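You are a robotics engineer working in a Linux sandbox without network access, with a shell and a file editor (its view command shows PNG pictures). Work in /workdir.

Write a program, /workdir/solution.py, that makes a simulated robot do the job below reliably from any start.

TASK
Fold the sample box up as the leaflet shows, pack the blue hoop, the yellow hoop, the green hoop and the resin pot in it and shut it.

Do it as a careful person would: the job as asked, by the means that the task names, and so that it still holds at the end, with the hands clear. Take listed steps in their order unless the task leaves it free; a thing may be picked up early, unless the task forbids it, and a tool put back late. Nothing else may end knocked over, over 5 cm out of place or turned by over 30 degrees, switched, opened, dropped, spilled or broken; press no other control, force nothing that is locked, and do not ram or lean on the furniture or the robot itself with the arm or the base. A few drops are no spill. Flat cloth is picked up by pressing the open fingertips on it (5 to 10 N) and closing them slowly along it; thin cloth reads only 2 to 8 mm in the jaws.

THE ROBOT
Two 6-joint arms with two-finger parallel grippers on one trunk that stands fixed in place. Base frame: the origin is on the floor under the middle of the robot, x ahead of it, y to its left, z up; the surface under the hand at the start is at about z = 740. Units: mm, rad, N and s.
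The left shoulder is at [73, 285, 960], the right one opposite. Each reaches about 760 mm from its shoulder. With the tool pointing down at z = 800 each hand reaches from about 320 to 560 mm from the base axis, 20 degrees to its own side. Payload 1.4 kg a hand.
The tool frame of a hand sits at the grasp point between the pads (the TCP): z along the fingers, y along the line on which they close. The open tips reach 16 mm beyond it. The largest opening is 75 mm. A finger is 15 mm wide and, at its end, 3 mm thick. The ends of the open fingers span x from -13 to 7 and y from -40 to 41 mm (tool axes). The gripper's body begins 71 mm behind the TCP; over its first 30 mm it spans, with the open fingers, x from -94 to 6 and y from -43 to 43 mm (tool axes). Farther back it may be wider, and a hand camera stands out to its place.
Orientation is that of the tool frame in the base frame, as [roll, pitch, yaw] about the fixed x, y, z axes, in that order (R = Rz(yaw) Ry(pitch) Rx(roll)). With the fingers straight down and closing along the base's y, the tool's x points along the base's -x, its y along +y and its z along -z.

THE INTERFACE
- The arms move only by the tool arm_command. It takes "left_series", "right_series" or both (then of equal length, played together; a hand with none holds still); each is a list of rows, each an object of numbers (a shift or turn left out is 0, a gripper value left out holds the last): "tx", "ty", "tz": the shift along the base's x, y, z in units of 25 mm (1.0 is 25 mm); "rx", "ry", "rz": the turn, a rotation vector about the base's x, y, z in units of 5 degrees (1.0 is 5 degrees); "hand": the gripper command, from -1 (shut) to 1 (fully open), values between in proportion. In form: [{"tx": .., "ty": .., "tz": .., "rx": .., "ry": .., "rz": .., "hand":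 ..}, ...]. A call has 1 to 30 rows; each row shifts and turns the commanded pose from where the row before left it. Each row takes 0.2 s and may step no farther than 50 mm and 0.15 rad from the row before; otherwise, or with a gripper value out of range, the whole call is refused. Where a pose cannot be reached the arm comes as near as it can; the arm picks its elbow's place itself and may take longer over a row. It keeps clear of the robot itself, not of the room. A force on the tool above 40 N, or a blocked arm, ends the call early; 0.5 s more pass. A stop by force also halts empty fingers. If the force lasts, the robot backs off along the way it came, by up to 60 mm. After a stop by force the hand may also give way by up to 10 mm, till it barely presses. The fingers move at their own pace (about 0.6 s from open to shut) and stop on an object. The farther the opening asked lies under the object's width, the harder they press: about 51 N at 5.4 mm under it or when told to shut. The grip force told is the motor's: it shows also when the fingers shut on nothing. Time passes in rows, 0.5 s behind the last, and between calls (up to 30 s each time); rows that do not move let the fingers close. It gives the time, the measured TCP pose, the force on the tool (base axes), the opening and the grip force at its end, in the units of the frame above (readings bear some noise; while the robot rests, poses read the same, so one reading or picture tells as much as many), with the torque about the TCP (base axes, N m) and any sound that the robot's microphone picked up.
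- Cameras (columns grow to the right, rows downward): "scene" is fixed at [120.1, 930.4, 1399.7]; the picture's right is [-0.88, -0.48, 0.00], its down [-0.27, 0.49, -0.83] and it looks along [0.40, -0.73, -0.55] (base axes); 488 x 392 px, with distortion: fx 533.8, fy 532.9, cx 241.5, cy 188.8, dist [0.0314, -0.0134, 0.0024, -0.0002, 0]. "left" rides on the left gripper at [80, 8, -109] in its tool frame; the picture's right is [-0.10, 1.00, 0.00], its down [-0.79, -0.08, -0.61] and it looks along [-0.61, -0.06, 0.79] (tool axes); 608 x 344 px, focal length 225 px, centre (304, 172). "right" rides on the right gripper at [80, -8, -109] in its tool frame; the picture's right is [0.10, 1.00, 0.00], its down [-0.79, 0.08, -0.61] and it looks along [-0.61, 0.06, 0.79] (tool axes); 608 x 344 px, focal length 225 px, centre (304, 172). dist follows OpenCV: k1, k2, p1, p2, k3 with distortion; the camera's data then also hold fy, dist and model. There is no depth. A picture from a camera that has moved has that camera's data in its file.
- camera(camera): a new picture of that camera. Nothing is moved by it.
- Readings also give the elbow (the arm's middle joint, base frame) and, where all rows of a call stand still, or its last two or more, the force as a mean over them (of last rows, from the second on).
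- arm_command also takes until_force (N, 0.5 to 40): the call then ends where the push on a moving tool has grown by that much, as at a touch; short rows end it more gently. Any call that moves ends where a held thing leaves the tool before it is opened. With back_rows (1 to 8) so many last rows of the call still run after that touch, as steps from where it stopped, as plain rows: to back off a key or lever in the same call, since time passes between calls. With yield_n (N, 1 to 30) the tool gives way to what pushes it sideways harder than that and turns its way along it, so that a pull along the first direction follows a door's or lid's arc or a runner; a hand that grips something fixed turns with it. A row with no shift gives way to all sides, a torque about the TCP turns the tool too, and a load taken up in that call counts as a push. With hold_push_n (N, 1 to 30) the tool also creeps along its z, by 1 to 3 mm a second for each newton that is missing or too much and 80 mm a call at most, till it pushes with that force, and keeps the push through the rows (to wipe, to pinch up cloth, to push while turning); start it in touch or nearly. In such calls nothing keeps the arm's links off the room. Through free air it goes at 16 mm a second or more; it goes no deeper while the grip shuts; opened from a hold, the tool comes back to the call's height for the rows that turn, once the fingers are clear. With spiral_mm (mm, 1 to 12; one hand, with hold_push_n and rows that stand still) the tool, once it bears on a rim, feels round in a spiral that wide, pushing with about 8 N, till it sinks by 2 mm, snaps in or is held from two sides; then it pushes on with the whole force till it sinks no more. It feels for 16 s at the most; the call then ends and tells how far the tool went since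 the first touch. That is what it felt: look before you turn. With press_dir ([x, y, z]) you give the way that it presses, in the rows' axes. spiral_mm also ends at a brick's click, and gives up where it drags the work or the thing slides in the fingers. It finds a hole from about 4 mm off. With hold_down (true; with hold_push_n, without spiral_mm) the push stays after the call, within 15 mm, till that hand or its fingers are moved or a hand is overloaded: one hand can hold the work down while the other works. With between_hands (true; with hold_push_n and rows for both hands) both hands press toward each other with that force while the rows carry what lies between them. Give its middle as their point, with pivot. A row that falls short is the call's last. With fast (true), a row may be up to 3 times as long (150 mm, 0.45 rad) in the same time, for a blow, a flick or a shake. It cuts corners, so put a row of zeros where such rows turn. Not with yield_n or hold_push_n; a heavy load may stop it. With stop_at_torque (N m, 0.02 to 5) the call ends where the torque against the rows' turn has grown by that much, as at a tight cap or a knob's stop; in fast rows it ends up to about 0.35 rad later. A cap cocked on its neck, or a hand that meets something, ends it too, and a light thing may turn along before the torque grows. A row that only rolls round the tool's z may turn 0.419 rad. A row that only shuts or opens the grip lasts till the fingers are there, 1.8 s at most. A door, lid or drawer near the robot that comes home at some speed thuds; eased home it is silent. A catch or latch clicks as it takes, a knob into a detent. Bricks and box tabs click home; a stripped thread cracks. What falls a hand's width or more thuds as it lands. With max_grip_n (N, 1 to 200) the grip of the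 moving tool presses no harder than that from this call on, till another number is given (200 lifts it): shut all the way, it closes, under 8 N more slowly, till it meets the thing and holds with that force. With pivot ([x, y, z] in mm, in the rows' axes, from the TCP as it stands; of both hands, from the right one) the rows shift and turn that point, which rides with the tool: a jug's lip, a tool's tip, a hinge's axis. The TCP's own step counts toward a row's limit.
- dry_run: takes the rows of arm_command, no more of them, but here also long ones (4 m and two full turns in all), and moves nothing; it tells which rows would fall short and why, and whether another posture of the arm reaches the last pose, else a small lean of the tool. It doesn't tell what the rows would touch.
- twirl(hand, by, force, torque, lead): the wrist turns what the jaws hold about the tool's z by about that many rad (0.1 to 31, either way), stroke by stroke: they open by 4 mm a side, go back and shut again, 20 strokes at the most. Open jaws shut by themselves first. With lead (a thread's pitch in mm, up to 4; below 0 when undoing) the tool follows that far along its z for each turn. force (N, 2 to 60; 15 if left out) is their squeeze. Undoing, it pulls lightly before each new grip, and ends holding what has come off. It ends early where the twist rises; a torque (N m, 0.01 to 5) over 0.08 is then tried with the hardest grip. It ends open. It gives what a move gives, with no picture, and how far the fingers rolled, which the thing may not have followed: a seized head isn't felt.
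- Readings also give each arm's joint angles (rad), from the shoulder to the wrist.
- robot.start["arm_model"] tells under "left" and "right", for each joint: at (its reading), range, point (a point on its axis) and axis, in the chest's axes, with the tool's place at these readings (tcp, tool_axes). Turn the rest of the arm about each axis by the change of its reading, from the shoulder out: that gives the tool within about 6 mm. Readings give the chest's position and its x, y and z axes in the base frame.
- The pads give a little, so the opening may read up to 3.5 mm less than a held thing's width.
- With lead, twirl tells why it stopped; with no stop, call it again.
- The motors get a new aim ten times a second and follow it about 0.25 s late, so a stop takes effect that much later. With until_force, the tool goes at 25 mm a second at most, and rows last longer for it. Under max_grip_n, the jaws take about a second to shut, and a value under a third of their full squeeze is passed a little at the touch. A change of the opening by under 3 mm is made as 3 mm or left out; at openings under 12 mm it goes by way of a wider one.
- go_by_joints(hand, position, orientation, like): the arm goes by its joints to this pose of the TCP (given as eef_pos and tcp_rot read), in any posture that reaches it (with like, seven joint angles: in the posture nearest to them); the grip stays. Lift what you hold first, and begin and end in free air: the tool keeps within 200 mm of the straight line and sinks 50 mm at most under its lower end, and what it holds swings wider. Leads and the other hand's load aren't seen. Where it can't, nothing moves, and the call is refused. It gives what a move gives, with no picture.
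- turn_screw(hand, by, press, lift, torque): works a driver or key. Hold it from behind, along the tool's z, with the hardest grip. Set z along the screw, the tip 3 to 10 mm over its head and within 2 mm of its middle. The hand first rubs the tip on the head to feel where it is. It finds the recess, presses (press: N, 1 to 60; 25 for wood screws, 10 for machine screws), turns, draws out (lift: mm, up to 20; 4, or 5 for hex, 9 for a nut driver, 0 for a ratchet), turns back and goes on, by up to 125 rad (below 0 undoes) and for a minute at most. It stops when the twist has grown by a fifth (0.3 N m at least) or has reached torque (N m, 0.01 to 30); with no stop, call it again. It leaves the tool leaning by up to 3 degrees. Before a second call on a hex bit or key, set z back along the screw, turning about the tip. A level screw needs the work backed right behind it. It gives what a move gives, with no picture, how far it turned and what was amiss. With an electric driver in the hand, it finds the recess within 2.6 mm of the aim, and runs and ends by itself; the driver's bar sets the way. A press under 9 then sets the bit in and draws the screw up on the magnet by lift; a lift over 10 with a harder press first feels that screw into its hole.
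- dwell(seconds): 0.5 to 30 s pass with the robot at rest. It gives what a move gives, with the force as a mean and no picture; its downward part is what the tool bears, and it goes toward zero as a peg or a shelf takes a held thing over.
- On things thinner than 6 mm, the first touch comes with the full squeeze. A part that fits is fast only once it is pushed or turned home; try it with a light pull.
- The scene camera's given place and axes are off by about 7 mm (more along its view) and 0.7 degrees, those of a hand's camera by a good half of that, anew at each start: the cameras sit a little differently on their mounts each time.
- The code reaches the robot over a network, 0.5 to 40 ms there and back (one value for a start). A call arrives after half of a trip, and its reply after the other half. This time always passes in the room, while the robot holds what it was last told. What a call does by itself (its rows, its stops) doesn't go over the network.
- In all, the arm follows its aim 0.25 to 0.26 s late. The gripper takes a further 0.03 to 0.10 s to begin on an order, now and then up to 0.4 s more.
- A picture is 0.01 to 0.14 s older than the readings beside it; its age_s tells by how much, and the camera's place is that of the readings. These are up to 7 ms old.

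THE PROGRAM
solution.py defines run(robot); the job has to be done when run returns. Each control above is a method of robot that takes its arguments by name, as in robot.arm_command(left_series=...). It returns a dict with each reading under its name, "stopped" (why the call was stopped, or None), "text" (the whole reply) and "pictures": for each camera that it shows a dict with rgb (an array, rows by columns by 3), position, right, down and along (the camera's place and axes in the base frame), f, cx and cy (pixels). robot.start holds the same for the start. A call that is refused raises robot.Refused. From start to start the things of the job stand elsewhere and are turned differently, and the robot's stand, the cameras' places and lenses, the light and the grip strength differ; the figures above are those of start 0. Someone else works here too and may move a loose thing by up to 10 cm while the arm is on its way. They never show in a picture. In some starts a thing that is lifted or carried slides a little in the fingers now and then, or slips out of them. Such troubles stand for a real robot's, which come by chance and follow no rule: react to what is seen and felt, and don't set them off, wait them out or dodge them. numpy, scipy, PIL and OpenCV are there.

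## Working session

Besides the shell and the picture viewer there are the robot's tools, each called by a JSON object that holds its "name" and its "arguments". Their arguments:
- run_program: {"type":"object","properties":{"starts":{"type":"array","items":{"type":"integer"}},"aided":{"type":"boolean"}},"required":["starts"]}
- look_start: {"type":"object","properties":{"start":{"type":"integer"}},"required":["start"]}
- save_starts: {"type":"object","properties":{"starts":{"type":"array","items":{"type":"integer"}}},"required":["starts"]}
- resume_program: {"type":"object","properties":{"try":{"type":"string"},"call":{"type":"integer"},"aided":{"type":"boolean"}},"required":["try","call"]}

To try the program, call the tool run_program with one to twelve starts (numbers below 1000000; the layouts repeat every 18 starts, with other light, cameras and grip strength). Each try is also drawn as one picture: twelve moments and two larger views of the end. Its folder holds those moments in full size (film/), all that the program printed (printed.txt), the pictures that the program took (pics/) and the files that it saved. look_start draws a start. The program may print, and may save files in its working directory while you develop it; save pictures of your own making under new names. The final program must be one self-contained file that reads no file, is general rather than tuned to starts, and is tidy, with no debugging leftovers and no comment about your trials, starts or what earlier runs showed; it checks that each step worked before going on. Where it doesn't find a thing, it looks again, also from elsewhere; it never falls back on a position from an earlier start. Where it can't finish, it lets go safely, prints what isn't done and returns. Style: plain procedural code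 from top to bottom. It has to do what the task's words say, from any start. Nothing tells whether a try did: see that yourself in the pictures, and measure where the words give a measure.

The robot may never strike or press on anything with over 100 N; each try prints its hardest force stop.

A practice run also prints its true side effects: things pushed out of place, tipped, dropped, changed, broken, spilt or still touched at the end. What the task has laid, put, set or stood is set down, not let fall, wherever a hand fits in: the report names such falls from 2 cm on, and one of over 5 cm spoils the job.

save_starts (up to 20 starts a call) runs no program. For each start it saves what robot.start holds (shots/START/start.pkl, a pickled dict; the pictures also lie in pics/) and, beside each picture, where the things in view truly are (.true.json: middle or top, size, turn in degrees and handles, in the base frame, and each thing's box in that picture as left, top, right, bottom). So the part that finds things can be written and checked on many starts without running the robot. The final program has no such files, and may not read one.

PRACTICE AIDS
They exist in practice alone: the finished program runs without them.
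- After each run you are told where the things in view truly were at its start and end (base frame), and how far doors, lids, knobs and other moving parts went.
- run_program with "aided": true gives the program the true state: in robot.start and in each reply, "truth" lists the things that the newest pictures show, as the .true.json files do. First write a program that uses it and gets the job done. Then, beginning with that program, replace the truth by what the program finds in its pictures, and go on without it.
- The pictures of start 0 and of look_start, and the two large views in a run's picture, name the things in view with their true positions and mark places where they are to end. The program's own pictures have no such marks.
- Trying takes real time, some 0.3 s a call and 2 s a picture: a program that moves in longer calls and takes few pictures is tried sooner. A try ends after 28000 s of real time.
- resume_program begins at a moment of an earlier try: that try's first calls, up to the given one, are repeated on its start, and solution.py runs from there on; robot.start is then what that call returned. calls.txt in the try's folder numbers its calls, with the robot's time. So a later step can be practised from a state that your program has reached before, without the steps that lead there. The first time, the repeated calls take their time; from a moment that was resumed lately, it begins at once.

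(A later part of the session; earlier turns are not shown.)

```bash
cd /workdir && cat src/p1*.py
```

```text
"""Folds a mailer box from its flat blank, packs three hoops and a pot in it and shuts it.

Lengths are in mm, forces in N, joint angles in rad and all other angles in degrees. The hands' ways are
given in the box's frame: its origin lies on the table under the middle of the box's floor, u points from
the front wall to the lid, v to the left and z up. A waypoint is (fingertip, tool axes[, push[, opening]]).
"""
import contextlib
import itertools
import re

import cv2
import numpy as np
from scipy.ndimage import map_coordinates
from scipy.optimize import least_squares
from scipy.spatial.distance import cdist
from scipy.spatial.transform import Rotation

DEG = np.pi / 180
U, V, UP = np.eye(3)
ZERO = np.zeros(3)
DOWN = np.diag([-1., 1, -1])
TABLE = 740
HANDS = ('left', 'right')
OTHER = {'left': 'right', 'right': 'left'}
SIDE = {'left': 1, 'right': -1}

state = {}


# ---------------------------------------------------------------- geometry

def vec(*values):
    return np.array(values, float)


def unit(vector):
    return vector / np.linalg.norm(vector, axis=-1, keepdims=True)


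def sin(angle):
    return np.sin(angle * DEG)


def cos(angle):
    return np.cos(angle * DEG)


def lean(component):
    """The angle between a unit vector and the plane from which it has this component."""
    return abs(np.arcsin(np.clip(component, -1, 1))) / DEG


def spin(vector):
    """The rotation matrix of a rotation vector in degrees."""
    return Rotation.from_rotvec(vector * DEG).as_matrix()


def spin_of(matrix):
    return Rotation.from_matrix(matrix).as_rotvec() / DEG


def ray(out, angle):
    """The level direction out, raised by the angle."""
    return out * cos(angle) + UP * sin(angle)


def axes_of(closing, along=-UP):
    """Tool axes with the fingers along one direction and closing along another."""
    return np.array([np.cross(closing, along), closing, along]).T


# ---------------------------------------------------------------- the arms

LOW = vec(-2.583, -1.536, .035, -1.536, .035, -2.059)
HIGH = vec(3.019, 2.059, 3.054, 1.536, 3.107, 2.059)
LINKS = vec(20, 264, np.hypot(245, 60), 74)
BEND = np.arctan2(60, 245)
CUFF_TO_TCP = vec(44, 0, 166.4)
TIP = vec(2.5, 0, 16)
JOINT_LAG = vec(.03, .25, .17, .72, .75, .65) * DEG
JOINT_STIFFNESS = vec(250, 250, 220, 18, 14, 9) * 1000
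CAMERA_PLACE = {hand: vec(80, 7.8 * SIDE[hand], -109.2) for hand in HANDS}
CAMERA_AXES = {hand: spin(spin_of(vec((-.097 * s, -.787, -.609), (.995, -.077 * s, -.06 * s), (0, -.612, .791))))
               for hand, s in SIDE.items()}


def arm_points(hand, q):
    """Shoulder, elbow, wrist and cuff for joint angles of shape (..., 6)."""
    pitch = np.cumsum(q[..., :4] * vec(0, 1, 1, 1), -1) + vec(np.pi / 2, 0, -BEND, 0)
    out, up = np.cumsum(LINKS * np.sin(pitch), -1), np.cumsum(LINKS * np.cos(pitch), -1)
    yaw = -SIDE[hand] * q[..., :1]
    return np.stack([60 + out * np.cos(yaw), 300 * SIDE[hand] + out * np.sin(yaw), 960 + up], -1)


def forward(hand, q):
    """The TCP's pose for these joint angles."""
    s = -SIDE[hand]
    cuff = Rotation.from_euler('ZYX', np.stack([s * q[..., 0], q[..., 1:4].sum(-1), s * (q[..., 4] - np.pi / 2)], -1))
    axes = (cuff * Rotation.from_rotvec(s * q[..., 5:] * UP)).as_matrix()
    return arm_points(hand, q)[..., 3, :] + axes @ CUFF_TO_TCP, axes


def inverse(hand, tcp, axes):
    """The joint angles for poses of the TCP."""
    s = -SIDE[hand]
    cuff = tcp - axes @ CUFF_TO_TCP - vec(60, -300 * s, 960)
    yaw = np.arctan2(cuff[..., 1], cuff[..., 0])
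    ahead = np.cos(yaw)[..., None] * axes[..., 0, :] + np.sin(yaw)[..., None] * axes[..., 1, :]
    aside = np.cos(yaw)[..., None] * axes[..., 1, :] - np.sin(yaw)[..., None] * axes[..., 0, :]
    pitch = np.arctan2(ahead[..., 2], axes[..., 2, 2]) % (2 * np.pi)
    swing = -np.arcsin(np.clip(aside[..., 2], -1, 1))
    along = np.sin(pitch) * ahead[..., 0] + np.cos(pitch) * axes[..., 2, 0]
    roll = np.arctan2(np.cos(swing) * aside[..., 0] + np.sin(swing) * along,
                      np.cos(pitch) * ahead[..., 0] - np.sin(pitch) * axes[..., 2, 0])
    out = np.hypot(cuff[..., 0], cuff[..., 1]) - LINKS[0] - LINKS[3] * np.sin(pitch)
    up = cuff[..., 2] - LINKS[3] * np.cos(pitch)
    upper, fore = LINKS[1:3]
    elbow = np.arccos(np.clip((out ** 2 + up ** 2 - upper ** 2 - fore ** 2) / (2 * upper * fore), -1, 1))
    shoulder = np.arctan2(out, up) - np.arctan2(fore * np.sin(elbow), upper + fore * np.cos(elbow))
    return np.stack([s * yaw, shoulder, elbow + BEND, pitch - shoulder - elbow - BEND, np.pi / 2 + s * swing,
                     s * roll], -1)


def sag(q):
    """How far gravity bends the joints beyond their readings."""
    fore, pitch = q[1] + q[2] - BEND, q[1:4].sum()
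    return DEG * vec(0, 0, -.7 * np.sin(fore), .75 * np.sin(pitch) * np.sin(q[4]), .3 * np.cos(pitch) * np.cos(q[4]), 0)


def true_tool(hand, q, errors):
    """Where the TCP truly is. The errors are those of the joints (6), the base (3) and the camera's mount (6)."""
    tcp, axes = forward(hand, q + errors[:6] * DEG + sag(q))
    return tcp + errors[6:9], axes


def true_camera(hand, q, errors):
    tcp, axes = true_tool(hand, q, errors)
    return tcp + axes @ (CAMERA_PLACE[hand] + errors[12:]), axes @ spin(errors[9:12]) @ CAMERA_AXES[hand]


def joints_for(hand, tip, axes):
    """The joint readings at which the fingertip truly has this pose in the base frame."""
    errors = state['errors'][hand]
    q = inverse(hand, tip - axes @ TIP - errors[6:9], axes) - errors[:6] * DEG
    return q - sag(q - sag(q))


def joint_torques(hand, q, push):
    """The joint torques with which the fingertip exerts this force and torque."""
    tcp, axes = forward(hand, q + np.vstack([np.zeros(6), np.eye(6) * 1e-5]))
    tip = tcp + axes @ TIP
    return np.c_[tip[1:] - tip[0], spin_of(axes[1:] @ axes[0].T) * DEG] @ push / 1e-5


# ---------------------------------------------------------------- moving

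def to_base(point, axes):
    origin, frame = state['box']
    return origin + frame @ point, frame @ axes


def to_box(point, axes):
    origin, frame = state['box']
    return (point - origin) @ frame, frame.T @ axes


def reading(hand):
    reply = state['reply']
    return vec(*reply[hand + '_eef_pos']), Rotation.from_euler('xyz', reply[hand + '_tcp_rot']).as_matrix()


def opening_of(hand):
    return state['reply'][hand + '_opening']


def measured(hand):
    """The fingertip's true pose in the base frame."""
    tcp, axes = true_tool(hand, inverse(hand, *reading(hand)), state['errors'][hand])
    return tcp + axes @ TIP, axes


def where(hand):
    return to_box(*measured(hand))


def aim_of(hand):
    return to_box(*state[hand]['aim'])


def restart(hand):
    """Takes the measured pose as the commanded one, as the robot does after a stop."""
    state[hand] = {'command': reading(hand), 'aim': measured(hand), 'push': np.zeros(6), 'lag': np.zeros(6)}


def command(**arguments):
    reply = state['reply'] = state['robot'].arm_command(**arguments)
    if re.search(r'heard.*click', reply['text']):
        note_lock()
    return reply


def gripper_value(opening):
    return float(np.clip(opening / 37.5 - 1, -1, 1))


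def grip(hand, opening, force=200):
    """Opens or shuts the fingers and gives the opening they come to."""
    command(**{hand + '_series': [{'hand': gripper_value(opening)}]}, max_grip_n=force)
    return opening_of(hand)


def subdivide(hand, way, step, turn):
    """Cuts a way into small steps in the base frame."""
    (tip, axes), push, opening = state[hand]['aim'], state[hand]['push'], opening_of(hand)
    steps = []
    for point in way:
        new_tip, new_axes = to_base(*point[:2])
        new_push = np.r_[point[2] if len(point) > 2 else ZERO, ZERO][:6]
        new_push = (new_push.reshape(2, 3) @ state['box'][1].T).ravel()
        new_opening = point[3] if len(point) > 3 else opening
        twist = spin_of(new_axes @ axes.T)
        count = 1 + int(max(np.linalg.norm(new_tip - tip) / step, np.linalg.norm(twist) / turn,
                            np.linalg.norm((new_push - push)[:3]) / 4))
        for k in np.arange(1, count + 1) / count:
            steps.append((tip + (new_tip - tip) * k, spin(twist * k) @ axes, push + (new_push - push) * k,
                          opening + (new_opening - opening) * k if len(point) > 3 else None))
        tip, axes, push, opening = new_tip, new_axes, new_push, new_opening
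    return steps


def row_for(hand, tip, axes, push, opening):
    """The next row. It leads the soft joints by their friction and by what the push bends them."""
    arm = state[hand]
    q = joints_for(hand, tip, axes)
    arm['lag'] = np.clip(arm['lag'] + (q - joints_for(hand, *arm['aim'])) / (.25 * DEG), -1, 1)
    q = q + JOINT_LAG * arm['lag'] + joint_torques(hand, q, push) / JOINT_STIFFNESS
    tcp, turned = forward(hand, np.clip(q, LOW + vec(0, 0, BEND, 0, 0, 0) + .005, HIGH - .005))
    shift, twist = tcp - arm['command'][0], spin_of(turned @ arm['command'][1].T)
    scale = 1 / max(1, np.linalg.norm(shift) / 49, np.linalg.norm(twist) / 8.4)
    arm.update(command=(arm['command'][0] + shift * scale, spin(twist * scale) @ arm['command'][1]),
               aim=(tip, axes), push=push)
    row = dict(zip(('tx', 'ty', 'tz', 'rx', 'ry', 'rz'), map(float, np.r_[shift / 25, twist / 5] * scale)))
    return row if opening is None else dict(row, hand=gripper_value(opening))


def drive(ways, step=25, turn=5.2, opening=None, settle=False, **options):
    """Moves one hand or both along their ways, and raises an error where they are held up.

    An opening is asked for in the first row. With settle the way ends in free air, and what the joints fall
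    short there is made up for from then on.
    """
    steps = {hand: subdivide(hand, way, step, turn) for hand, way in ways.items()}
    count, done = max(map(len, steps.values())), 0
    while done < count:
        series = {}
        for hand in ways:
            points = (steps[hand] + steps[hand][-1:] * count)[done:min(count, done + 30)]
            series[hand + '_series'] = rows = [row_for(hand, *point) for point in points]
            if opening is not None and not done:
                rows[0]['hand'] = gripper_value(opening)
        reply = command(**series, **options)
        stop = reply['stopped'] or ''
        short = [hand for hand in ways if hand + ' hand out of reach' in reply['text']]
        missed = max([np.linalg.norm(reading(hand)[0] - state[hand]['command'][0]) for hand in short], default=0)
        for hand in HANDS:
            if hand in ways and "row's line" in stop:
                state[hand]['command'][0][2], state[hand]['aim'][0][2] = reading(hand)[0][2], measured(hand)[0][2]
            elif stop and (hand in ways or hand + ' hand' in stop) or hand in short:
                restart(hand)
            elif stop:
                renew_push(hand)
        released = re.search(r'row (\d+).*left the tool', stop)
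        if 'as was asked' in stop:
            return
        if missed > 30 or stop and not released and "row's line" not in stop:
            raise RuntimeError(f'the arm was held up ({stop or "out of reach"})')
        done += max(1, int(released[1])) if released else 30
    for hand in ways if settle else ():
        make_up(hand)


def make_up(hand):
    """Makes up for what a hand in free air is off its aim, once it has come to rest."""
    wanted, told = forward(hand, joints_for(hand, *state[hand]['aim'])), state[hand]['command']
    read = wanted
    for _ in range(5):
        before, read = read, reading(hand)
        if np.linalg.norm(read[0] - before[0]) < (14 if before is wanted else 3):
            break
        state['reply'] = state['robot'].dwell(seconds=.7)
    state[hand]['command'] = (told[0] + .7 * (read[0] - wanted[0]), spin(.7 * spin_of(read[1] @ wanted[1].T)) @ told[1])


def go(hand, way, **options):
    drive({hand: way}, **options)


def renew_push(hand):
    """Makes a resting hand press again where a stop of the other one has ended its push."""
    push = state[hand]['push'][:3]
    if push @ (push / 2 + state['reply'][hand + '_wrist_force']) > 0:
        restart(hand)
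        go(hand, [(*where(hand), push @ state['box'][1])])


def parking_pose(hand):
    return to_box(vec(300, 330 * SIDE[hand], 930), DOWN)


def joint_way(hand, goal, detour):
    """The poses of a way by the joints that bends toward the parking pose and is never under its lower end."""
    start, errors = aim_of(hand), state['errors'][hand]
    first, last, parked = (joints_for(hand, *to_base(*pose)) for pose in (start, goal, parking_pose(hand)))
    shares = np.linspace(0, 1, 41)[:, None]
    straight = first + (last - first) * shares
    joints = straight + detour * np.sin(np.pi * shares) * (parked - straight) * (1, 1, 1, 1, 1, 0)
    tcp, axes = forward(hand, joints)
    pace = np.max([abs(np.diff(joints, axis=0)).max(1) / .11, np.linalg.norm(np.diff(tcp, axis=0), axis=1) / 35,
                   np.linalg.norm(spin_of(axes[1:] @ axes[:-1].swapaxes(1, 2)), axis=1) / 6.5], 0)
    pace, way = np.r_[0, np.cumsum(pace)], []
    for share in np.linspace(0, pace[-1], int(pace[-1]) + 2)[1:-1]:
        tcp, axes = true_tool(hand, vec(*[np.interp(share, pace, column) for column in joints.T]), errors)
        tip, axes = to_box(tcp + axes @ TIP, axes)
        way.append((vec(tip[0], tip[1], max(tip[2], min(start[0][2], goal[0][2]))), axes))
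    return way + [goal]


def travel(hand, tip, axes, opening=None):
    """Goes by the joints to a pose in free air, round the other arm."""
    def gap(way):
        own = room_taken(hand, way, 75)
        return (cdist(own[:, :3], other[:, :3]) - own[:, 3:] - other[:, 3]).min()

    other = room_taken(OTHER[hand], [aim_of(OTHER[hand])], opening_of(OTHER[hand]))
    enough = min(30, gap([aim_of(hand), (tip, axes)]) - 3)
    way = max((joint_way(hand, (tip, axes), detour) for detour in (0, .25, .5, .75, 1)),
              key=lambda way: min(gap(way), enough))
    options = {} if opening is None else {'opening': opening, 'max_grip_n': 200}
    go(hand, way, step=45, turn=8, settle=True, **options)


def rise(hand, height):
    tip, axes = aim_of(hand)
    if tip[2] < height - 20:
        go(hand, [(vec(tip[0], tip[1], height), axes)])


def hover(hand, tip, axes, opening=None, height=75):
    """Brings the hand over a pose, above the walls of the box."""
    rise(hand, min(height, 75))
    travel(hand, vec(tip[0], tip[1], height), axes, opening)


def park(hand):
    """Takes the hand out of the other's way."""
    if np.linalg.norm(aim_of(hand)[0] - parking_pose(hand)[0]) > 30:
        rise(hand, 110)
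        travel(hand, *parking_pose(hand))


def touch(hand, tip, axes):
    """Lowers the fingertip until it meets something and gives how far above this pose that was."""
    go(hand, [(tip + UP * 8, axes)], step=15, settle=True)
    go(hand, [(tip - UP * 6, axes)], step=3, until_force=3)
    return where(hand)[0][2] - tip[2]


def let_go(hand, height=75):
    """Takes a pressing fingertip off, straight up from where it has got to."""
    tip, axes = where(hand)
    go(hand, [(tip + UP * 5, axes), (vec(tip[0], tip[1], height), axes)], step=15, settle=True)


def draw_back(hand):
    """Sets down what the fingers hold, opens them a little and draws them back along themselves."""
    tip, axes = where(hand)
    if opening_of(hand) > 14 and state['reply'][hand + '_grip_force'] > 4:
        go(hand, [(tip * (1, 1, 0), axes)], step=5, until_force=3)
    tip, axes = where(hand)
    if tip[2] < 70:
        grip(hand, opening_of(hand) + 12)
        go(hand, [(tip + unit(UP - axes[:, 2]) * (85 - tip[2]), axes)], step=12, settle=True)


def withdraw():
    """Takes both hands off the work and parks them; one that the other holds up goes second."""
    for move in (draw_back, park):
        for hand in sorted(HANDS, key=lambda hand: -where(hand)[0][2]) * 2:
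            if np.linalg.norm(state[hand]['command'][0] - reading(hand)[0]) > 60:
                restart(hand)
            with contextlib.suppress(RuntimeError):
                move(hand)


# ---------------------------------------------------------------- choosing a way

TIP_CORNERS = vec((-4.5, -2, 0), (-4.5, 2, 0), (4, -2, 0), (4, 2, 0))
STIFF_LINE = unit(CUFF_TO_TCP + TIP)
GRID_ORIGIN, GRID_STEP, GRID_SIZE = vec(0, -500, 700), 10, (80, 100, 65)
ATTITUDES = np.array([spin(vec(sin(way), -cos(way), 0) * tilt) @ spin(UP * roll) @ DOWN
                      for tilt in range(0, 61, 5)
                      for way in np.linspace(0, 360, max(1, int(sin(tilt) * 72)), endpoint=False)
                      for roll in range(0, 360, 10)])


def overhang(axes, direction):
    """How far the end of the shut fingers stands out from the fingertip in this direction."""
    return (TIP_CORNERS @ axes.T @ direction).max()


def hand_spheres(opening):
    """Spheres (x, y, z, radius) that fill the fingers, the gripper and its camera, from the fingertip."""
    spheres = []
    for back in (8, 18, 30, 44, 58, 72, 87):
        radius = 1 + .1 * back
        spheres += [(x, s * (opening / 2 + radius), 16 - back, radius) for s in (1, -1)
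                    for x in np.linspace(6.5 - radius, radius - 2 - .95 * back, 2 + back // 22)]
    spheres += [(x, y, -88, 18) for x in (-78, -44, -10) for y in (-36, 0, 36)]
    spheres += [(-44, 0, -120, 36), (-44, 0, -166, 36), (80, 0, -109, 22), (50, 0, -115, 12), (22, 0, -118, 12)]
    return vec(*spheres) - np.r_[TIP, 0]


def postures(hand, tips, axes, opening=None):
    """For poses in the box's frame: how far the joints are from their limits, or the arm's spheres."""
    (origin, frame), errors = state['box'], state['errors'][hand]
    tips, axes = origin + tips @ frame.T, frame @ axes
    q = inverse(hand, tips - axes @ TIP - errors[6:9], axes) - errors[:6] * DEG
    if opening is None:
        return np.minimum(np.minimum(q - LOW, HIGH - q).min(-1), (q[..., 2] - BEND) / 2 - .1)
    shape, joints = hand_spheres(opening), arm_points(hand, q) + errors[6:9]
    share = np.maximum(0, 1 - abs(np.r_[0:1:.2, 1:2:1 / 6, 2, 2.5][:, None] - np.arange(4)))
    wrist, cuff = joints[..., 2:3, :], joints[..., 3:, :]
    across_arm = np.cross(UP, joints[..., :1, :] - vec(60, 300 * SIDE[hand], 960) - errors[6:9])
    motor = cuff + unit(np.cross(cuff - wrist, across_arm)) * vec([38], [74])
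    centres = np.concatenate([tips[..., None, :] + shape[:, :3] @ axes.swapaxes(-1, -2), share @ joints, motor], -2)
    radii = np.r_[shape[:, 3], [38] * (len(share) - 2), 48, 42, 34, 34]
    return np.concatenate([centres, np.broadcast_to(radii[:, None], centres.shape[:-1] + (1,))], -1)


def room_taken(hand, way, opening=0):
    """The spheres that the arm fills along a way."""
    return postures(hand, vec(*[p[0] for p in way]), vec(*[p[1] for p in way]), opening).reshape(-1, 4)


def obstacles(*spheres):
    """A grid of the distances from these spheres, up to 90 mm."""
    grid = np.full(GRID_SIZE, 90.)
    for *centre, radius in np.vstack(spheres):
        cell, reach = (centre - GRID_ORIGIN) / GRID_STEP, (radius + 90) / GRID_STEP
        window = tuple(map(slice, *np.clip([cell - reach, cell + reach + 1], 0, GRID_SIZE).astype(int)))
        x, y, z = ((index - middle) ** 2 for index, middle in zip(np.ogrid[window], cell))
        grid[window] = np.minimum(grid[window], np.sqrt(x + y + z) * GRID_STEP - radius)
    return grid


def cheapest(hand, tips, axes, costs, avoid=None, opening=0, margin=.15, room=15):
    """Of n ways, as tips (n, k, 3) and axes (n, k, 3, 3), the cheapest: its cost and its index.

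    Coming near a joint limit, the table, the robot's stand or the obstacles to avoid adds to the cost.
    """
    shape = (len(costs), max(tips.shape[-2], axes.shape[-3]), 3)
    tips, axes = np.broadcast_to(tips, shape), np.broadcast_to(axes, shape + (3,))
    spare = postures(hand, tips, axes).min(1)
    costs = costs + 300 * np.maximum(0, margin - spare) + 1000 * (spare < 0)
    best = (np.inf, 0)
    for some in np.array_split(np.argsort(costs), 1 + len(costs) // 100):
        if costs[some[0]] > best[0]:
            break
        spheres = postures(hand, tips[some], axes[some], opening).reshape(len(some), -1, 4)
        x, _, z, radius = spheres.transpose(2, 0, 1)
        gaps = np.minimum(z - TABLE, np.hypot(np.maximum(0, x - 170), np.maximum(0, z - 852)))
        gaps = np.where(radius > 9.9, gaps, np.inf)
        if avoid is not None:
            cells = ((spheres[..., :3] - GRID_ORIGIN) / GRID_STEP).transpose(2, 0, 1)
            gaps = np.minimum(gaps, map_coordinates(avoid, cells, order=1, cval=90))
        gaps = (gaps - radius).min(1)
        total = costs[some] + 2 * np.maximum(0, room - gaps) + 3 * np.maximum(0, 8 - gaps)
        best = min(best, (total.min(), some[total.argmin()]))
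    return best


def choose(hands, options, make_way, cost, **limits):
    """Tries the hands with every combination of options; gives the best's cost, hand, options and way."""
    combinations = list(itertools.product(*options))
    ways = [make_way(*combination) for combination in combinations]
    tips, axes = (vec(*[[point[i] for point in way] for way in ways]) for i in (0, 1))
    costs = vec(*[cost(*combination) for combination in combinations])
    (total, index), hand = min((cheapest(hand, tips, axes, costs, **limits), hand) for hand in hands)
    return total, hand, combinations[index], ways[index]
```

{"name": "run_program", "arguments": {"starts": [3,8,6,16], "aided": true}}

```text
start 3: the program ran to its end; ended at 43 s after 22 calls; force stops 0; side effects: none; picture: runs/095_start3/film.png
truly, at the start (base frame, mm): sample box middle [456.0, 174.0, 741.0], turned -77.0 degrees; blue hoop middle [422.0, -115.0, 758.0], turned -64.0 degrees; sample box inside top [458.0, 174.0, 743.0], turned -77.0 degrees; yellow hoop middle [457.0, -187.0, 758.0], turned -64.0 degrees; green hoop middle [498.0, -78.0, 758.0], turned -64.0 degrees; resin pot middle [533.0, -150.0, 759.0], turned -64.0 degrees; sample box inner wall middle [312.0, 141.0, 741.0], turned to -0.0 degrees (shut 90.0, open 0.0); sample box wall top middle [339.0, 147.0, 741.0], turned to -0.0 degrees (shut 90.0, open 0.0); sample board middle [477.0, -133.0, 744.0], turned -64.0 degrees; sample box front wall middle [365.0, 153.0, 741.0], turned to -0.0 degrees (shut 90.0, open 0.0); sample box left front ear middle [339.0, 260.0, 741.0], turned to -0.0 degrees (shut 90.0, open 0.0); sample box right front ear middle [388.0, 45.0, 741.0], turned to -0.0 degrees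 (shut 90.0, open 0.0); sample box left side middle [432.0, 282.0, 741.0], turned to 0.0 degrees (shut 90.0, open 0.0); sample box right side middle [481.0, 66.0, 741.0], turned to 0.0 degrees (shut 90.0, open 0.0); sample box back wall middle [547.0, 195.0, 741.0], turned to -0.0 degrees (shut 90.0, open 0.0); sample box left back ear middle [522.0, 302.0, 741.0], turned to 0.0 degrees (shut 90.0, open 0.0)
truly, at the end (base frame, mm): sample box middle [456.0, 174.0, 741.0], turned -77.0 degrees; blue hoop middle [422.0, -115.0, 758.0], turned -64.0 degrees; sample box inside top [458.0, 174.0, 743.0], turned -77.0 degrees; yellow hoop middle [457.0, -187.0, 758.0], turned -64.0 degrees; green hoop middle [498.0, -78.0, 758.0], turned -64.0 degrees; resin pot middle [533.0, -150.0, 759.0], turned -64.0 degrees; sample box right back ear middle [571.0, 87.0, 741.0], turned to 0.0 degrees (shut 90.0, open 0.0); sample box back wall middle [547.0, 195.0, 741.0], turned to -0.0 degrees (shut 90.0, open 0.0); sample box right side middle [481.0, 66.0, 741.0], turned to 0.0 degrees (shut 90.0, open 0.0); sample box right lid wing middle [658.0, 117.0, 741.0], turned to 0.0 degrees (shut 90.0, open 0.0); sample box lid middle [633.0, 214.0, 741.0], turned to -0.0 degrees (shut 90.0, open 0.0); sample box right front ear middle [388.0, 45.0, 741.0], turned to -0.0 degrees (shut 90.0, open 0.0); sample box front wall middle [365.0, 153.0, 741.0], turned to -0.0 degrees (shut 90.0, open 0.0); sample box left back ear middle [522.0, 302.0, 741.0], turned to 0.0 degrees (shut 90.0, open 0.0); sample box left side middle [432.0, 282.0, 741.0], turned to 0.0 degrees (shut 90.0, open 0.0); sample box wall top middle [339.0, 147.0, 741.0], turned to -0.0 degrees (shut 90.0, open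 0.0)
truly, parts that move: sample box inner wall turns from 90 (shut) to 0 (open) degrees: -0 at the start, -0 to -0 on the way, -0 at the end; sample box wall top turns from 90 (shut) to 0 (open) degrees: -0 at the start, -0 to -0 on the way, -0 at the end; sample box front wall turns from 90 (shut) to 0 (open) degrees: -0 at the start, -0 to -0 on the way, -0 at the end; sample box left front ear turns from 90 (shut) to 0 (open) degrees: -0 at the start, -0 to -0 on the way, -0 at the end; sample box right front ear turns from 90 (shut) to 0 (open) degrees: -0 at the start, -0 to -0 on the way, -0 at the end; sample box left side turns from 90 (shut) to 0 (open) degrees: 0 at the start, 0 to 0 on the way, 0 at the end; sample box right side turns from 90 (shut) to 0 (open) degrees: 0 at the start, 0 to 0 on the way, 0 at the end; sample box back wall turns from 90 (shut) to 0 (open) degrees: -0 at the start, -0 to -0 on the way, -0 at the end
! 11 18s travel:339<find_blank:792 left hand out of reach, approached as far as the arm can: row 2 (row 2: joint 4 at its end (1 is at the shoulder); short by 16.0 mm and 0.105 rad) 
ERR 11 File "solution.py", line 339, in travel go(hand, way, step=45, turn=8, settle=True, **options)  File "solution.py", line 295, in go drive({hand: way}, **options)  File "solution.py", line 276, in drive raise RuntimeError(f'the arm was held up ({stop or "out of reach"})') RuntimeError: the arm was held up (out of reach) 
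! 22 43s travel:339<find_blank:792 left hand out of reach, approached as far as the arm can: row 9 (row 9: joint 4 at its end (1 is at the shoulder); short by 8.0 mm and 0.105 rad) 
ERR 22 File "solution.py", line 339, in travel go(hand, way, step=45, turn=8, settle=True, **options)  File "solution.py", line 295, in go drive({hand: way}, **options)  File "solution.py", line 276, in drive raise RuntimeError(f'the arm was held up ({stop or "out of reach"})') RuntimeError: the arm was held up (out of reach) 
FAILED find_blank the arm was held up (out of reach)

start 8: the program ran to its end; ended at 554 s after 284 calls; force stops 0; side effects: none; picture: runs/095_start8/film.png
truly, at the start (base frame, mm): sample box middle [473.0, 239.0, 741.0], turned -90.0 degrees; blue hoop middle [511.0, -202.0, 758.0], turned 17.0 degrees; sample box inside top [475.0, 239.0, 743.0], turned -90.0 degrees; yellow hoop middle [587.0, -178.0, 758.0], turned 17.0 degrees; green hoop middle [486.0, -122.0, 758.0], turned 17.0 degrees; resin pot middle [562.0, -98.0, 759.0], turned 17.0 degrees; sample box inner wall middle [325.0, 238.0, 741.0], turned to 0.0 degrees (shut 90.0, open 0.0); sample box wall top middle [352.0, 238.0, 741.0], turned to -0.0 degrees (shut 90.0, open 0.0); sample box right front ear middle [378.0, 128.0, 741.0], turned to -0.0 degrees (shut 90.0, open 0.0); sample box front wall middle [380.0, 238.0, 741.0], turned to -0.0 degrees (shut 90.0, open 0.0); sample box right side middle [473.0, 128.0, 741.0], turned to 0.0 degrees (shut 90.0, open 0.0); sample box left front ear middle [378.0, 349.0, 741.0], turned to -0.0 degrees (shut 90.0, open 0.0); sample box left side middle [472.0, 349.0, 741.0], turned to 0.0 degrees (shut 90.0, open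 0.0); sample box right back ear middle [566.0, 128.0, 741.0], turned to 0.0 degrees (shut 90.0, open 0.0); sample box back wall middle [566.0, 239.0, 741.0], turned to -0.0 degrees (shut 90.0, open 0.0); sample box left back ear middle [565.0, 349.0, 741.0], turned to 0.0 degrees (shut 90.0, open 0.0)
truly, at the end (base frame, mm): sample box middle [408.0, 154.0, 742.0], turned -98.0 degrees; blue hoop middle [511.0, -202.0, 758.0], turned 17.0 degrees; sample box inside top [410.0, 153.0, 743.0], turned -98.0 degrees; yellow hoop middle [587.0, -178.0, 758.0], turned 17.0 degrees; green hoop middle [486.0, -122.0, 758.0], turned 17.0 degrees; resin pot middle [562.0, -98.0, 759.0], turned 17.0 degrees; sample box right back ear middle [480.0, 37.0, 763.0], turned to -36.2 degrees (shut 90.0, open 0.0); sample box right lid wing middle [576.0, 29.0, 742.0], turned to 0.0 degrees (shut 90.0, open 0.0); sample box right side middle [396.0, 65.0, 766.0], turned to 83.2 degrees (shut 90.0, open 0.0); sample box back wall middle [500.0, 141.0, 742.0], turned to -0.0 degrees (shut 90.0, open 0.0); sample box lid middle [587.0, 128.0, 742.0], turned to 0.1 degrees (shut 90.0, open 0.0); sample box left back ear middle [482.0, 206.0, 768.0], turned to 88.3 degrees (shut 90.0, open 0.0); sample board middle [536.0, -150.0, 744.0], turned 17.0 degrees; sample box right front ear middle [305.0, 60.0, 763.0], turned to -36.2 degrees (shut 90.0, open 0.0); sample box lid flap middle [670.0, 117.0, 742.0], turned to 0.0 degrees (shut 90.0, open 0.0); sample box left side middle [420.0, 242.0, 766.0], turned to 83.7 degrees (shut 90.0, open 0.0)
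truly, parts that move: sample box inner wall turns from 90 (shut) to 0 (open) degrees: 0 at the start, 0 to 0 on the way, -0 at the end; sample box wall top turns from 90 (shut) to 0 (open) degrees: -0 at the start, -0 to -0 on the way, 0 at the end; sample box right front ear turns from 90 (shut) to 0 (open) degrees: -0 at the start, -36.2 to -0 on the way, -36.2 at the end; sample box front wall turns from 90 (shut) to 0 (open) degrees: -0 at the start, -0.1 to 0.2 on the way, 0 at the end; sample box right side turns from 90 (shut) to 0 (open) degrees: 0 at the start, 0 to 151.4 on the way, 83.2 at the end; sample box left front ear turns from 90 (shut) to 0 (open) degrees: -0 at the start, -40.8 to 169.2 on the way, 87.6 at the end; sample box left side turns from 90 (shut) to 0 (open) degrees: 0 at the start, 0 to 151.2 on the way, 83.7 at the end; sample box right back ear turns from 90 (shut) to 0 (open) degrees: 0 at the start, -41.2 to 0 on the way, -36.2 at the end
! 42 78s travel:339<park:358 right hand out of reach, approached as far as the arm can: row 2 (row 2: the arm can't take that pose from this posture; short by 13.0 mm and 0.017 rad) 
ERR 42 File "solution.py", line 339, in travel go(hand, way, step=45, turn=8, settle=True, **options)  File "solution.py", line 295, in go drive({hand: way}, **options)  File "solution.py", line 276, in drive raise RuntimeError(f'the arm was held up ({stop or "out of reach"})') RuntimeError: the arm was held up (out of reach) 
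SAVED find_blank call 85 14:32 166s [477.9 240.9   2. ] 
SAVED find_board call 89 14:32 172s [477.9 240.9   2. ] 
! 101 192s compass_pass:998<fold:1026 stopped in row 5 (left hand): the held thing left the tool; the commanded pose is now the 
173 LOOK l observe:888<fold:1023 True 173 1.00 [474.6 233.4   4.2] err [0.3 3.7 0.2] rs=33/34
SAVED raise_sides call 187 14:36 322s [473.4 236.6   3.3] 
SAVED bring_front_within_reach call 195 14:36 337s [418.4 151.4  -6.1] 
226 LOOK r observe:888<release_and_look:1165 True 219 0.97 [412.1 159.2  -6.2] err [-3.7  6.5 -0.2] rs=83/83 rfe=-34/-36 rbe=-37/-36
SAVED set_sides_upright call 226 14:38 406s [412.1 159.2  -6.2] lbe=-36 lfe=-36 ls=83 rbe=-36 rfe=-36 rs=83
! 277 536s travel:339<hover:351 right hand out of reach, approached as far as the arm can: row 10 (row 10: the arm would meet the other arm; short by 16.0 mm and 0.035 rad) 
ERR 277 File "solution.py", line 339, in travel go(hand, way, step=45, turn=8, settle=True, **options)  File "solution.py", line 295, in go drive({hand: way}, **options)  File "solution.py", line 276, in drive raise RuntimeError(f'the arm was held up ({stop or "out of reach"})') RuntimeError: the arm was held up (out of reach) 
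! 284 554s travel:339<hover:351 right hand out of reach, approached as far as the arm can: row 9 (row 9: the arm would meet the other arm; short by 4.0 mm and 0.017 rad) 
ERR 284 File "solution.py", line 339, in travel go(hand, way, step=45, turn=8, settle=True, **options)  File "solution.py", line 295, in go drive({hand: way}, **options)  File "solution.py", line 276, in drive raise RuntimeError(f'the arm was held up ({stop or "out of reach"})') RuntimeError: the arm was held up (out of reach) 
FAILED fold_ears the arm was held up (out of reach)

start 6: the program ran to its end; ended at 1415 s after 799 calls; force stops 0; side effects: sb goods was pushed out of place; picture: runs/095_start6/film.png
truly, at the start (base frame, mm): sample box middle [258.0, 192.0, 741.0], turned -86.0 degrees; blue hoop middle [388.0, -141.0, 758.0], turned 95.0 degrees; sample box inside top [260.0, 192.0, 743.0], turned -86.0 degrees; yellow hoop middle [381.0, -62.0, 758.0], turned 95.0 degrees; green hoop middle [304.0, -148.0, 758.0], turned 95.0 degrees; resin pot middle [297.0, -69.0, 759.0], turned 95.0 degrees; sample box right side middle [266.0, 81.0, 741.0], turned to 0.0 degrees (shut 90.0, open 0.0); sample box right back ear middle [358.0, 88.0, 741.0], turned to 0.0 degrees (shut 90.0, open 0.0); sample box back wall middle [351.0, 198.0, 741.0], turned to -0.0 degrees (shut 90.0, open 0.0); sample box right lid wing middle [449.0, 104.0, 741.0], turned to 0.0 degrees (shut 90.0, open 0.0); sample box lid middle [439.0, 204.0, 741.0], turned to -0.0 degrees (shut 90.0, open 0.0); sample box left side middle [251.0, 302.0, 741.0], turned to 0.0 degrees (shut 90.0, open 0.0); sample box left back ear middle [343.0, 308.0, 741.0], turned to 0.0 degrees (shut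 90.0, open 0.0); sample box left lid wing middle [435.0, 304.0, 741.0], turned to 0.0 degrees (shut 90.0, open 0.0); sample box left front ear middle [156.0, 295.0, 741.0], turned to -0.0 degrees (shut 90.0, open 0.0); sample box lid flap middle [523.0, 210.0, 741.0], turned to 0.0 degrees (shut 90.0, open 0.0)
truly, at the end (base frame, mm): sample board middle [316.0, -181.0, 744.0], turned 90.0 degrees; sample box wall top middle [364.0, -93.0, 790.0], turned to 80.2 degrees (shut 90.0, open 0.0); sample box front wall middle [364.0, -96.0, 766.0], turned to 89.5 degrees (shut 90.0, open 0.0); sample box inner wall middle [364.0, -89.0, 767.0], turned to 98.8 degrees (shut 90.0, open 0.0); sample box lid flap middle [364.0, -85.0, 767.0], turned to 86.0 degrees (shut 90.0, open 0.0); sample box back wall middle [363.0, 43.0, 766.0], turned to 87.5 degrees (shut 90.0, open 0.0); sample box left side middle [277.0, -28.0, 766.0], turned to 89.4 degrees (shut 90.0, open 0.0); sample box lid middle [364.0, -20.0, 788.0], turned to 93.7 degrees (shut 90.0, open 0.0); sample box left lid wing middle [282.0, -23.0, 770.0], turned to 90.5 degrees (shut 90.0, open 0.0); sample box right side middle [450.0, -26.0, 766.0], turned to 89.4 degrees (shut 90.0, open 0.0); sample box leaflet middle [582.0, 579.0, 873.0], turned -95.0 degrees
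truly, parts that move: sample box right side turns from 90 (shut) to 0 (open) degrees: 0 at the start, 0 to 151 on the way, 89.4 at the end; sample box right back ear turns from 90 (shut) to 0 (open) degrees: 0 at the start, -39.5 to 171.8 on the way, 89.6 at the end; sample box back wall turns from 90 (shut) to 0 (open) degrees: -0 at the start, -0.6 to 90.5 on the way, 87.5 at the end; sample box right lid wing turns from 90 (shut) to 0 (open) degrees: 0 at the start, 0 to 168 on the way, 89.2 at the end; sample box lid turns from 90 (shut) to 0 (open) degrees: -0 at the start, -0 to 93.7 on the way, 93.7 at the end; sample box left side turns from 90 (shut) to 0 (open) degrees: 0 at the start, 0 to 151.4 on the way, 89.4 at the end; sample box left back ear turns from 90 (shut) to 0 (open) degrees: 0 at the start, -41.2 to 170.1 on the way, 89.4 at the end; sample box left lid wing turns from 90 (shut) to 0 (open) degrees: 0 at the start, 0 to 168.4 on the way, 90.5 at the end
d:1023 True 111 1.00 [365.1  70.4  89.9] err [-3.2  4.  -0.3] wt=90/80 iw=90/99 lw=7/6 rbe=91/83
464 LOOK l observe:888<fold:1023 True 110 1.00 [366.4  69.3  89. ] err [-3.9  3.9 -0.2] wt=90/80 iw=90/99 lw=14/14 rbe=91/83
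477 LOOK l observe:888<fold:1023 True 107 0.97 [378.8  63.9  86.8] err [-3.5  2.4 -0.3] wt=90/80 iw=90/99 lw=30/20 rbe=91/83
490 LOOK l observe:888<fold:1023 True 111 1.00 [382.4  62.2  85.6] err [-3.9  3.7 -0.6] wt=90/80 iw=90/99 lw=33/29 rbe=91/83
504 LOOK l observe:888<fold:1023 True 110 1.00 [404.4  55.7  81.3] err [1.  3.2 0.1] wt=90/80 iw=90/99 lw=37/37 rbe=91/83
518 LOOK l observe:888<fold:1023 True 98 0.92 [406.1  53.9  79.1] err [-4.3  3.3 -0.1] wt=90/80 iw=90/99 lw=80/76 rbe=91/83
! 530 966s travel:339<hover:351 left hand out of reach, approached as far as the arm can: row 1 (row 1: joint 4 at its end (1 is at the shoulder); short by 43.0 mm and 0.122 rad) 
ERR 530 File "solution.py", line 339, in travel go(hand, way, step=45, turn=8, settle=True, **options)  File "solution.py", line 295, in go drive({hand: way}, **options)  File "solution.py", line 276, in drive raise RuntimeError(f'the arm was held up ({stop or "out of reach"})') RuntimeError: the arm was held up (out of reach) 
! 539 975s travel:339<park:358 left hand out of reach, approached as far as the arm can: row 1 (row 1: joint 4 at its end (1 is at the shoulder); short by 11.0 mm and 0.052 rad) 
641 LOOK r observe:888<carry:1094 True 178 1.00 [367.1 -20.7  91.1] err [3.6 0.8 1. ] wt=90/80 iw=90/99 rbe=90/83
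! 653 1167s compass_pass:998<fold:1026 stopped in row 5 (left hand): the held thing left the tool; the commanded pose is now the 
670 LOOK l observe:888<fold:1023 True 163 1.00 [358.8 -24.8  91.1] err [-3.7 -0.2 -0.1] wt=90/80 iw=90/99 lf=32/26 rbe=90/83
SAVED raise_wings_and_flap call 683 14:58 1213s [361.3 -23.3  91.2] 
SAVED pack call 755 15:00 1321s [363.7 -27.   91.9] fw=90 iw=99 lbe=88 lfe=90 lw=91 ls=89 lf=52 rbe=83 rfe=90 rw=90 rs=89 wt=80
761 LOOK l observe:888<lift_lid:1613 True 110 1.00 [359.5 -22.7  91.5] err [-3.   2.8  0.4] wt=90/80 iw=90/99
773 LOOK r observe:888<shut_lid:1666 True 105 0.98 [363.5 -27.6  91.3] err [ 0.9 -3.1  0.1] wt=90/80 iw=90/99 bw=35/37 l=7/0
797 LOOK l close_lid:1658<shut_lid:1672 True 233 1.00 [359.8 -26.1  90.7] err [-3.8 -1.5 -0.5] wt=90/80 iw=90/99 bw=90/88 l=90/94 lf=54/86
SAVED shut_lid call 797 15:04 1410s [359.8 -26.1  90.7] 
ALL DONE bw=88 fw=90 iw=99 lbe=89 lfe=90 lw=90 ls=89 l=94 lf=86 rbe=90 rfe=90 rw=89 rs=89 wt=80

start 16: the program ran to its end; ended at 1177 s after 645 calls; force stops 0; side effects: none; picture: runs/095_start16/film.png
truly, at the start (base frame, mm): sample box middle [495.0, 138.0, 741.0], turned -81.0 degrees; blue hoop middle [473.0, -126.0, 758.0], turned -116.0 degrees; sample box inside top [497.0, 138.0, 743.0], turned -81.0 degrees; yellow hoop middle [438.0, -198.0, 758.0], turned -116.0 degrees; green hoop middle [548.0, -163.0, 758.0], turned -116.0 degrees; resin pot middle [513.0, -235.0, 759.0], turned -116.0 degrees; sample box inner wall middle [349.0, 114.0, 741.0], turned to 0.0 degrees (shut 90.0, open 0.0); sample box wall top middle [376.0, 118.0, 741.0], turned to -0.0 degrees (shut 90.0, open 0.0); sample box front wall middle [403.0, 123.0, 741.0], turned to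 -0.0 degrees (shut 90.0, open 0.0); sample box right front ear middle [419.0, 13.0, 741.0], turned to -0.0 degrees (shut 90.0, open 0.0); sample box left front ear middle [384.0, 232.0, 741.0], turned to -0.0 degrees (shut 90.0, open 0.0); sample box right side middle [513.0, 28.0, 741.0], turned to 0.0 degrees (shut 90.0, open 0.0); sample box left side middle [478.0, 247.0, 741.0], turned to 0.0 degrees (shut 90.0, open 0.0); sample box back wall middle [587.0, 152.0, 741.0], turned to -0.0 degrees (shut 90.0, open 0.0); sample box right back ear middle [604.0, 43.0, 741.0], turned to 0.0 degrees (shut 90.0, open 0.0); sample box left back ear middle [569.0, 261.0, 741.0], turned to 0.0 degrees (shut 90.0, open 0.0)
truly, at the end (base frame, mm): sample box middle [398.0, 10.0, 741.0], turned 4.0 degrees; sample board middle [493.0, -181.0, 744.0], turned -116.0 degrees; sample box back wall middle [393.0, 80.0, 766.0], turned to 87.4 degrees (shut 90.0, open 0.0); sample box wall top middle [402.0, -56.0, 790.0], turned to 84.8 degrees (shut 90.0, open 0.0); sample box front wall middle [402.0, -59.0, 766.0], turned to 89.4 degrees (shut 90.0, open 0.0); sample box inner wall middle [402.0, -52.0, 766.0], turned to 94.3 degrees (shut 90.0, open 0.0); sample box lid flap middle [402.0, -47.0, 769.0], turned to 86.6 degrees (shut 90.0, open 0.0); sample box lid middle [397.0, 17.0, 789.0], turned to 93.0 degrees (shut 90.0, open 0.0); sample box left lid wing middle [317.0, 9.0, 771.0], turned to 92.7 degrees (shut 90.0, open 0.0); sample box left side middle [311.0, 5.0, 766.0], turned to 89.3 degrees (shut 90.0, open 0.0); sample box right side middle [485.0, 16.0, 766.0], turned to 89.3 degrees (shut 90.0, open 0.0)
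truly, parts that move: sample box inner wall turns from 90 (shut) to 0 (open) degrees: 0 at the start, 0 to 106.1 on the way, 94.3 at the end; sample box wall top turns from 90 (shut) to 0 (open) degrees: -0 at the start, -0 to 94.6 on the way, 84.8 at the end; sample box front wall turns from 90 (shut) to 0 (open) degrees: -0 at the start, -0.1 to 90.9 on the way, 89.4 at the end; sample box right front ear turns from 90 (shut) to 0 (open) degrees: -0 at the start, -42.9 to 170.9 on the way, 89.6 at the end; sample box left front ear turns from 90 (shut) to 0 (open) degrees: -0 at the start, -56.7 to 168.7 on the way, 89.6 at the end; sample box right side turns from 90 (shut) to 0 (open) degrees: 0 at the start, 0 to 151.9 on the way, 89.3 at the end; sample box left side turns from 90 (shut) to 0 (open) degrees: 0 at the start, 0 to 155.7 on the way, 89.3 at the end; sample box back wall turns from 90 (shut) to 0 (open) degrees: -0 at the start, -0.7 to 90.5 on the way, 87.4 at the end
9s grip:208<seat_tabs:1367 stopped in row 1 (left hand): the held thing left the tool; the commanded pose is now the 
! 332 640s bear_down:1360<seat_tabs:1368 heard: click, click 
SAVED roll_front_wall call 342 14:44 654s [444.   71.1 -19.9] fw=90 iw=98 lbe=88 lfe=90 ls=89 rbe=84 rfe=90 rs=89 wt=81
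359 LOOK r observe:888<carry:1094 True 210 1.00 [415.3  15.1  90. ] err [0.6 3.6 1. ] wt=90/81 iw=90/98 rbe=90/84
SAVED bring_lid_within_reach call 359 14:45 689s [415.3  15.1  90. ] 
SAVED square_back_ears call 359 14:45 689s [415.3  15.1  90. ] 
! 416 782s travel:339<hover:351 left hand out of reach, approached as far as the arm can: row 1 (row 1: joint 4 at its end (1 is at the shoulder); short by 10.0 mm and 0.017 rad) 
ERR 416 File "solution.py", line 339, in travel go(hand, way, step=45, turn=8, settle=True, **options)  File "solution.py", line 295, in go drive({hand: way}, **options)  File "solution.py", line 276, in drive raise RuntimeError(f'the arm was held up ({stop or "out of reach"})') RuntimeError: the arm was held up (out of reach) 
! 419 785s rise:345<park:357 left hand out of reach, approached as far as the arm can: row 1 (row 1: joint 4 at its end (1 is at the shoulder); short by 12.0 mm and 0.017 rad) 
422 LOOK l observe:888<attempt:1701 True 221 1.00 [414.7   9.7  88.2] err [ 1.  -0.7  0.3] wt=90/81 iw=90/98 lw=126/93 rbe=90/84
424 LOOK l observe:888<fold:1023 True 188 0.76 [415.4  13.8  87.8] err [ 1.7  3.3 -0.1] wt=90/81 iw=90/98 lw=126/93 rbe=90/84
503 LOOK l observe:888<fold:1023 True 158 1.00 [390.3   9.3  92.7] err [-4.3  1.8 -0.2] wt=90/81 iw=90/98 lf=21/19 lw=126/93 rbe=90/84
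516 LOOK l observe:888<fold:1023 True 163 1.00 [390.2   9.6  92.7] err [-4.5  1.1 -0.2] wt=90/81 iw=90/98 lf=32/27 lw=126/93 rbe=90/84
529 LOOK l observe:888<fold:1023 True 162 1.00 [390.8   8.   93.1] err [-3.9  2.5  0.2] wt=90/81 iw=90/98 lf=51/49 lw=126/93 rbe=90/84
SAVED raise_wings_and_flap call 529 14:52 966s [390.8   8.   93.1] 
548 LOOK r observe:888<pack:1537 True 100 0.99 [390.9   7.6  93.1] err [-3.8  2.2  0.2] wt=90/81 iw=90/98 lw=126/93 rbe=90/84
SAVED pack call 601 14:54 1083s [392.5   4.4  94.5] fw=90 iw=98 lbe=88 lfe=90 lw=93 ls=89 lf=49 rbe=84 rfe=90 rw=96 rs=89 wt=81
607 LOOK l observe:888<lift_lid:1613 True 113 0.90 [389.5   9.   93. ] err [-5.1  3.5  0.1] wt=90/81 iw=90/98 lw=126/93 rbe=89/84
SAVED shut_lid call 643 14:57 1172s [393.8  10.3  93.7] 
ALL DONE bw=87 fw=89 iw=94 lbe=90 lfe=90 lw=93 ls=89 l=93 lf=87 rbe=90 rfe=90 rw=95 rs=89 wt=85
```

```bash
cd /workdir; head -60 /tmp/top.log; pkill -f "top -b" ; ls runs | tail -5
```

```text
14:27:48
  PID USER      PR  NI    VIRT    RES    SHR S  %CPU  %MEM     TIME+ COMMAND
    1 root      10 -10   67152  14088  10036 S   5.0   0.3   3:09.62 process_a+
  447 643       20   0    3520   1112    988 S   5.0   0.0   0:01.07 memfd:sea+
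  449 agent     20   0    6040   5040   3728 S   5.0   0.1   0:00.95 bash
    2 root      20   0       0      0      0 S   0.0   0.0   0:00.02 kthreadd
    3 root      20   0       0      0      0 S   0.0   0.0   0:00.00 pool_work+
    4 root       0 -20       0      0      0 I   0.0   0.0   0:00.00 kworker/R+
    5 root       0 -20       0      0      0 I   0.0   0.0   0:00.00 kworker/R+
14:29:49
  PID USER      PR  NI    VIRT    RES    SHR S  %CPU  %MEM     TIME+ COMMAND
    1 root      10 -10   72532  18244  10036 S   0.0   0.4   3:10.11 process_a+
    2 root      20   0       0      0      0 S   0.0   0.0   0:00.02 kthreadd
    3 root      20   0       0      0      0 S   0.0   0.0   0:00.00 pool_work+
    4 root       0 -20       0      0      0 I   0.0   0.0   0:00.00 kworker/R+
    5 root       0 -20       0      0      0 I   0.0   0.0   0:00.00 kworker/R+
    6 root       0 -20       0      0      0 I   0.0   0.0   0:00.00 kworker/R+
    7 root       0 -20       0      0      0 I   0.0   0.0   0:00.00 kworker/R+
14:31:49
  PID USER      PR  NI    VIRT    RES    SHR S  %CPU  %MEM     TIME+ COMMAND
13644 agent     20   0  592068 202724  59968 R  99.1   5.0   0:17.24 python3.13
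    1 root      10 -10   71296  17340  10036 S   0.0   0.4   3:10.79 process_a+
    2 root      20   0       0      0      0 S   0.0   0.0   0:00.02 kthreadd
    3 root      20   0       0      0      0 S   0.0   0.0   0:00.00 pool_work+
    4 root       0 -20       0      0      0 I   0.0   0.0   0:00.00 kworker/R+
    5 root       0 -20       0      0      0 I   0.0   0.0   0:00.00 kworker/R+
    6 root       0 -20       0      0      0 I   0.0   0.0   0:00.00 kworker/R+
14:33:49
  PID USER      PR  NI    VIRT    RES    SHR S  %CPU  %MEM     TIME+ COMMAND
    1 root      10 -10   71200  17092  10036 S   0.0   0.4   3:11.31 process_a+
    2 root      20   0       0      0      0 S   0.0   0.0   0:00.02 kthreadd
    3 root      20   0       0      0      0 S   0.0   0.0   0:00.00 pool_work+
    4 root       0 -20       0      0      0 I   0.0   0.0   0:00.00 kworker/R+
    5 root       0 -20       0      0      0 I   0.0   0.0   0:00.00 kworker/R+
    6 root       0 -20       0      0      0 I   0.0   0.0   0:00.00 kworker/R+
    7 root       0 -20       0      0      0 I   0.0   0.0   0:00.00 kworker/R+
14:35:49
  PID USER      PR  NI    VIRT    RES    SHR S  %CPU  %MEM     TIME+ COMMAND
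    1 root      10 -10   71680  17816  10036 S   5.0   0.4   3:11.76 process_a+
13613 root      20   0       0      0      0 I   5.0   0.0   0:02.06 kdamond.0
13644 agent     20   0  522620 133556  60120 S   5.0   3.3   0:21.85 python3.13
    2 root      20   0       0      0      0 S   0.0   0.0   0:00.02 kthreadd
    3 root      20   0       0      0      0 S   0.0   0.0   0:00.00 pool_work+
    4 root       0 -20       0      0      0 I   0.0   0.0   0:00.00 kworker/R+
    5 root       0 -20       0      0      0 I   0.0   0.0   0:00.00 kworker/R+
14:37:50
  PID USER      PR  NI    VIRT    RES    SHR S  %CPU  %MEM     TIME+ COMMAND
13648 agent     20   0  526352 137188  60128 S   9.9   3.4   0:15.90 python3.13
13645 agent     20   0   19052  15428   8776 S   5.0   0.4   0:01.05 python3.13
    1 root      10 -10   71184  17320  10036 S   0.0   0.4   3:12.15 process_a+
    2 root      20   0       0      0      0 S   0.0   0.0   0:00.02 kthreadd
    3 root      20   0       0      0      0 S   0.0   0.0   0:00.00 pool_work+
    4 root       0 -20       0      0      0 I   0.0   0.0   0:00.00 kworker/R+
    5 root       0 -20       0      0      0 I   0.0   0.0   0:00.00 kworker/R+
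14:39:50
  PID USER      PR  NI    VIRT    RES    SHR S  %CPU  %MEM     TIME+ COMMAND
    1 root      10 -10   71184  17324  10036 S   0.0   0.4   3:12.54 process_a+
    2 root      20   0       0      0      0 S   0.0   0.0   0:00.02 kthreadd
    3 root      20   0       0      0      0 S   0.0   0.0   0:00.00 pool_work+
    4 root       0 -20       0      0      0 I   0.0   0.0   0:00.00 kworker/R+
094_start5
095_start16
095_start3
095_start6
095_start8
```

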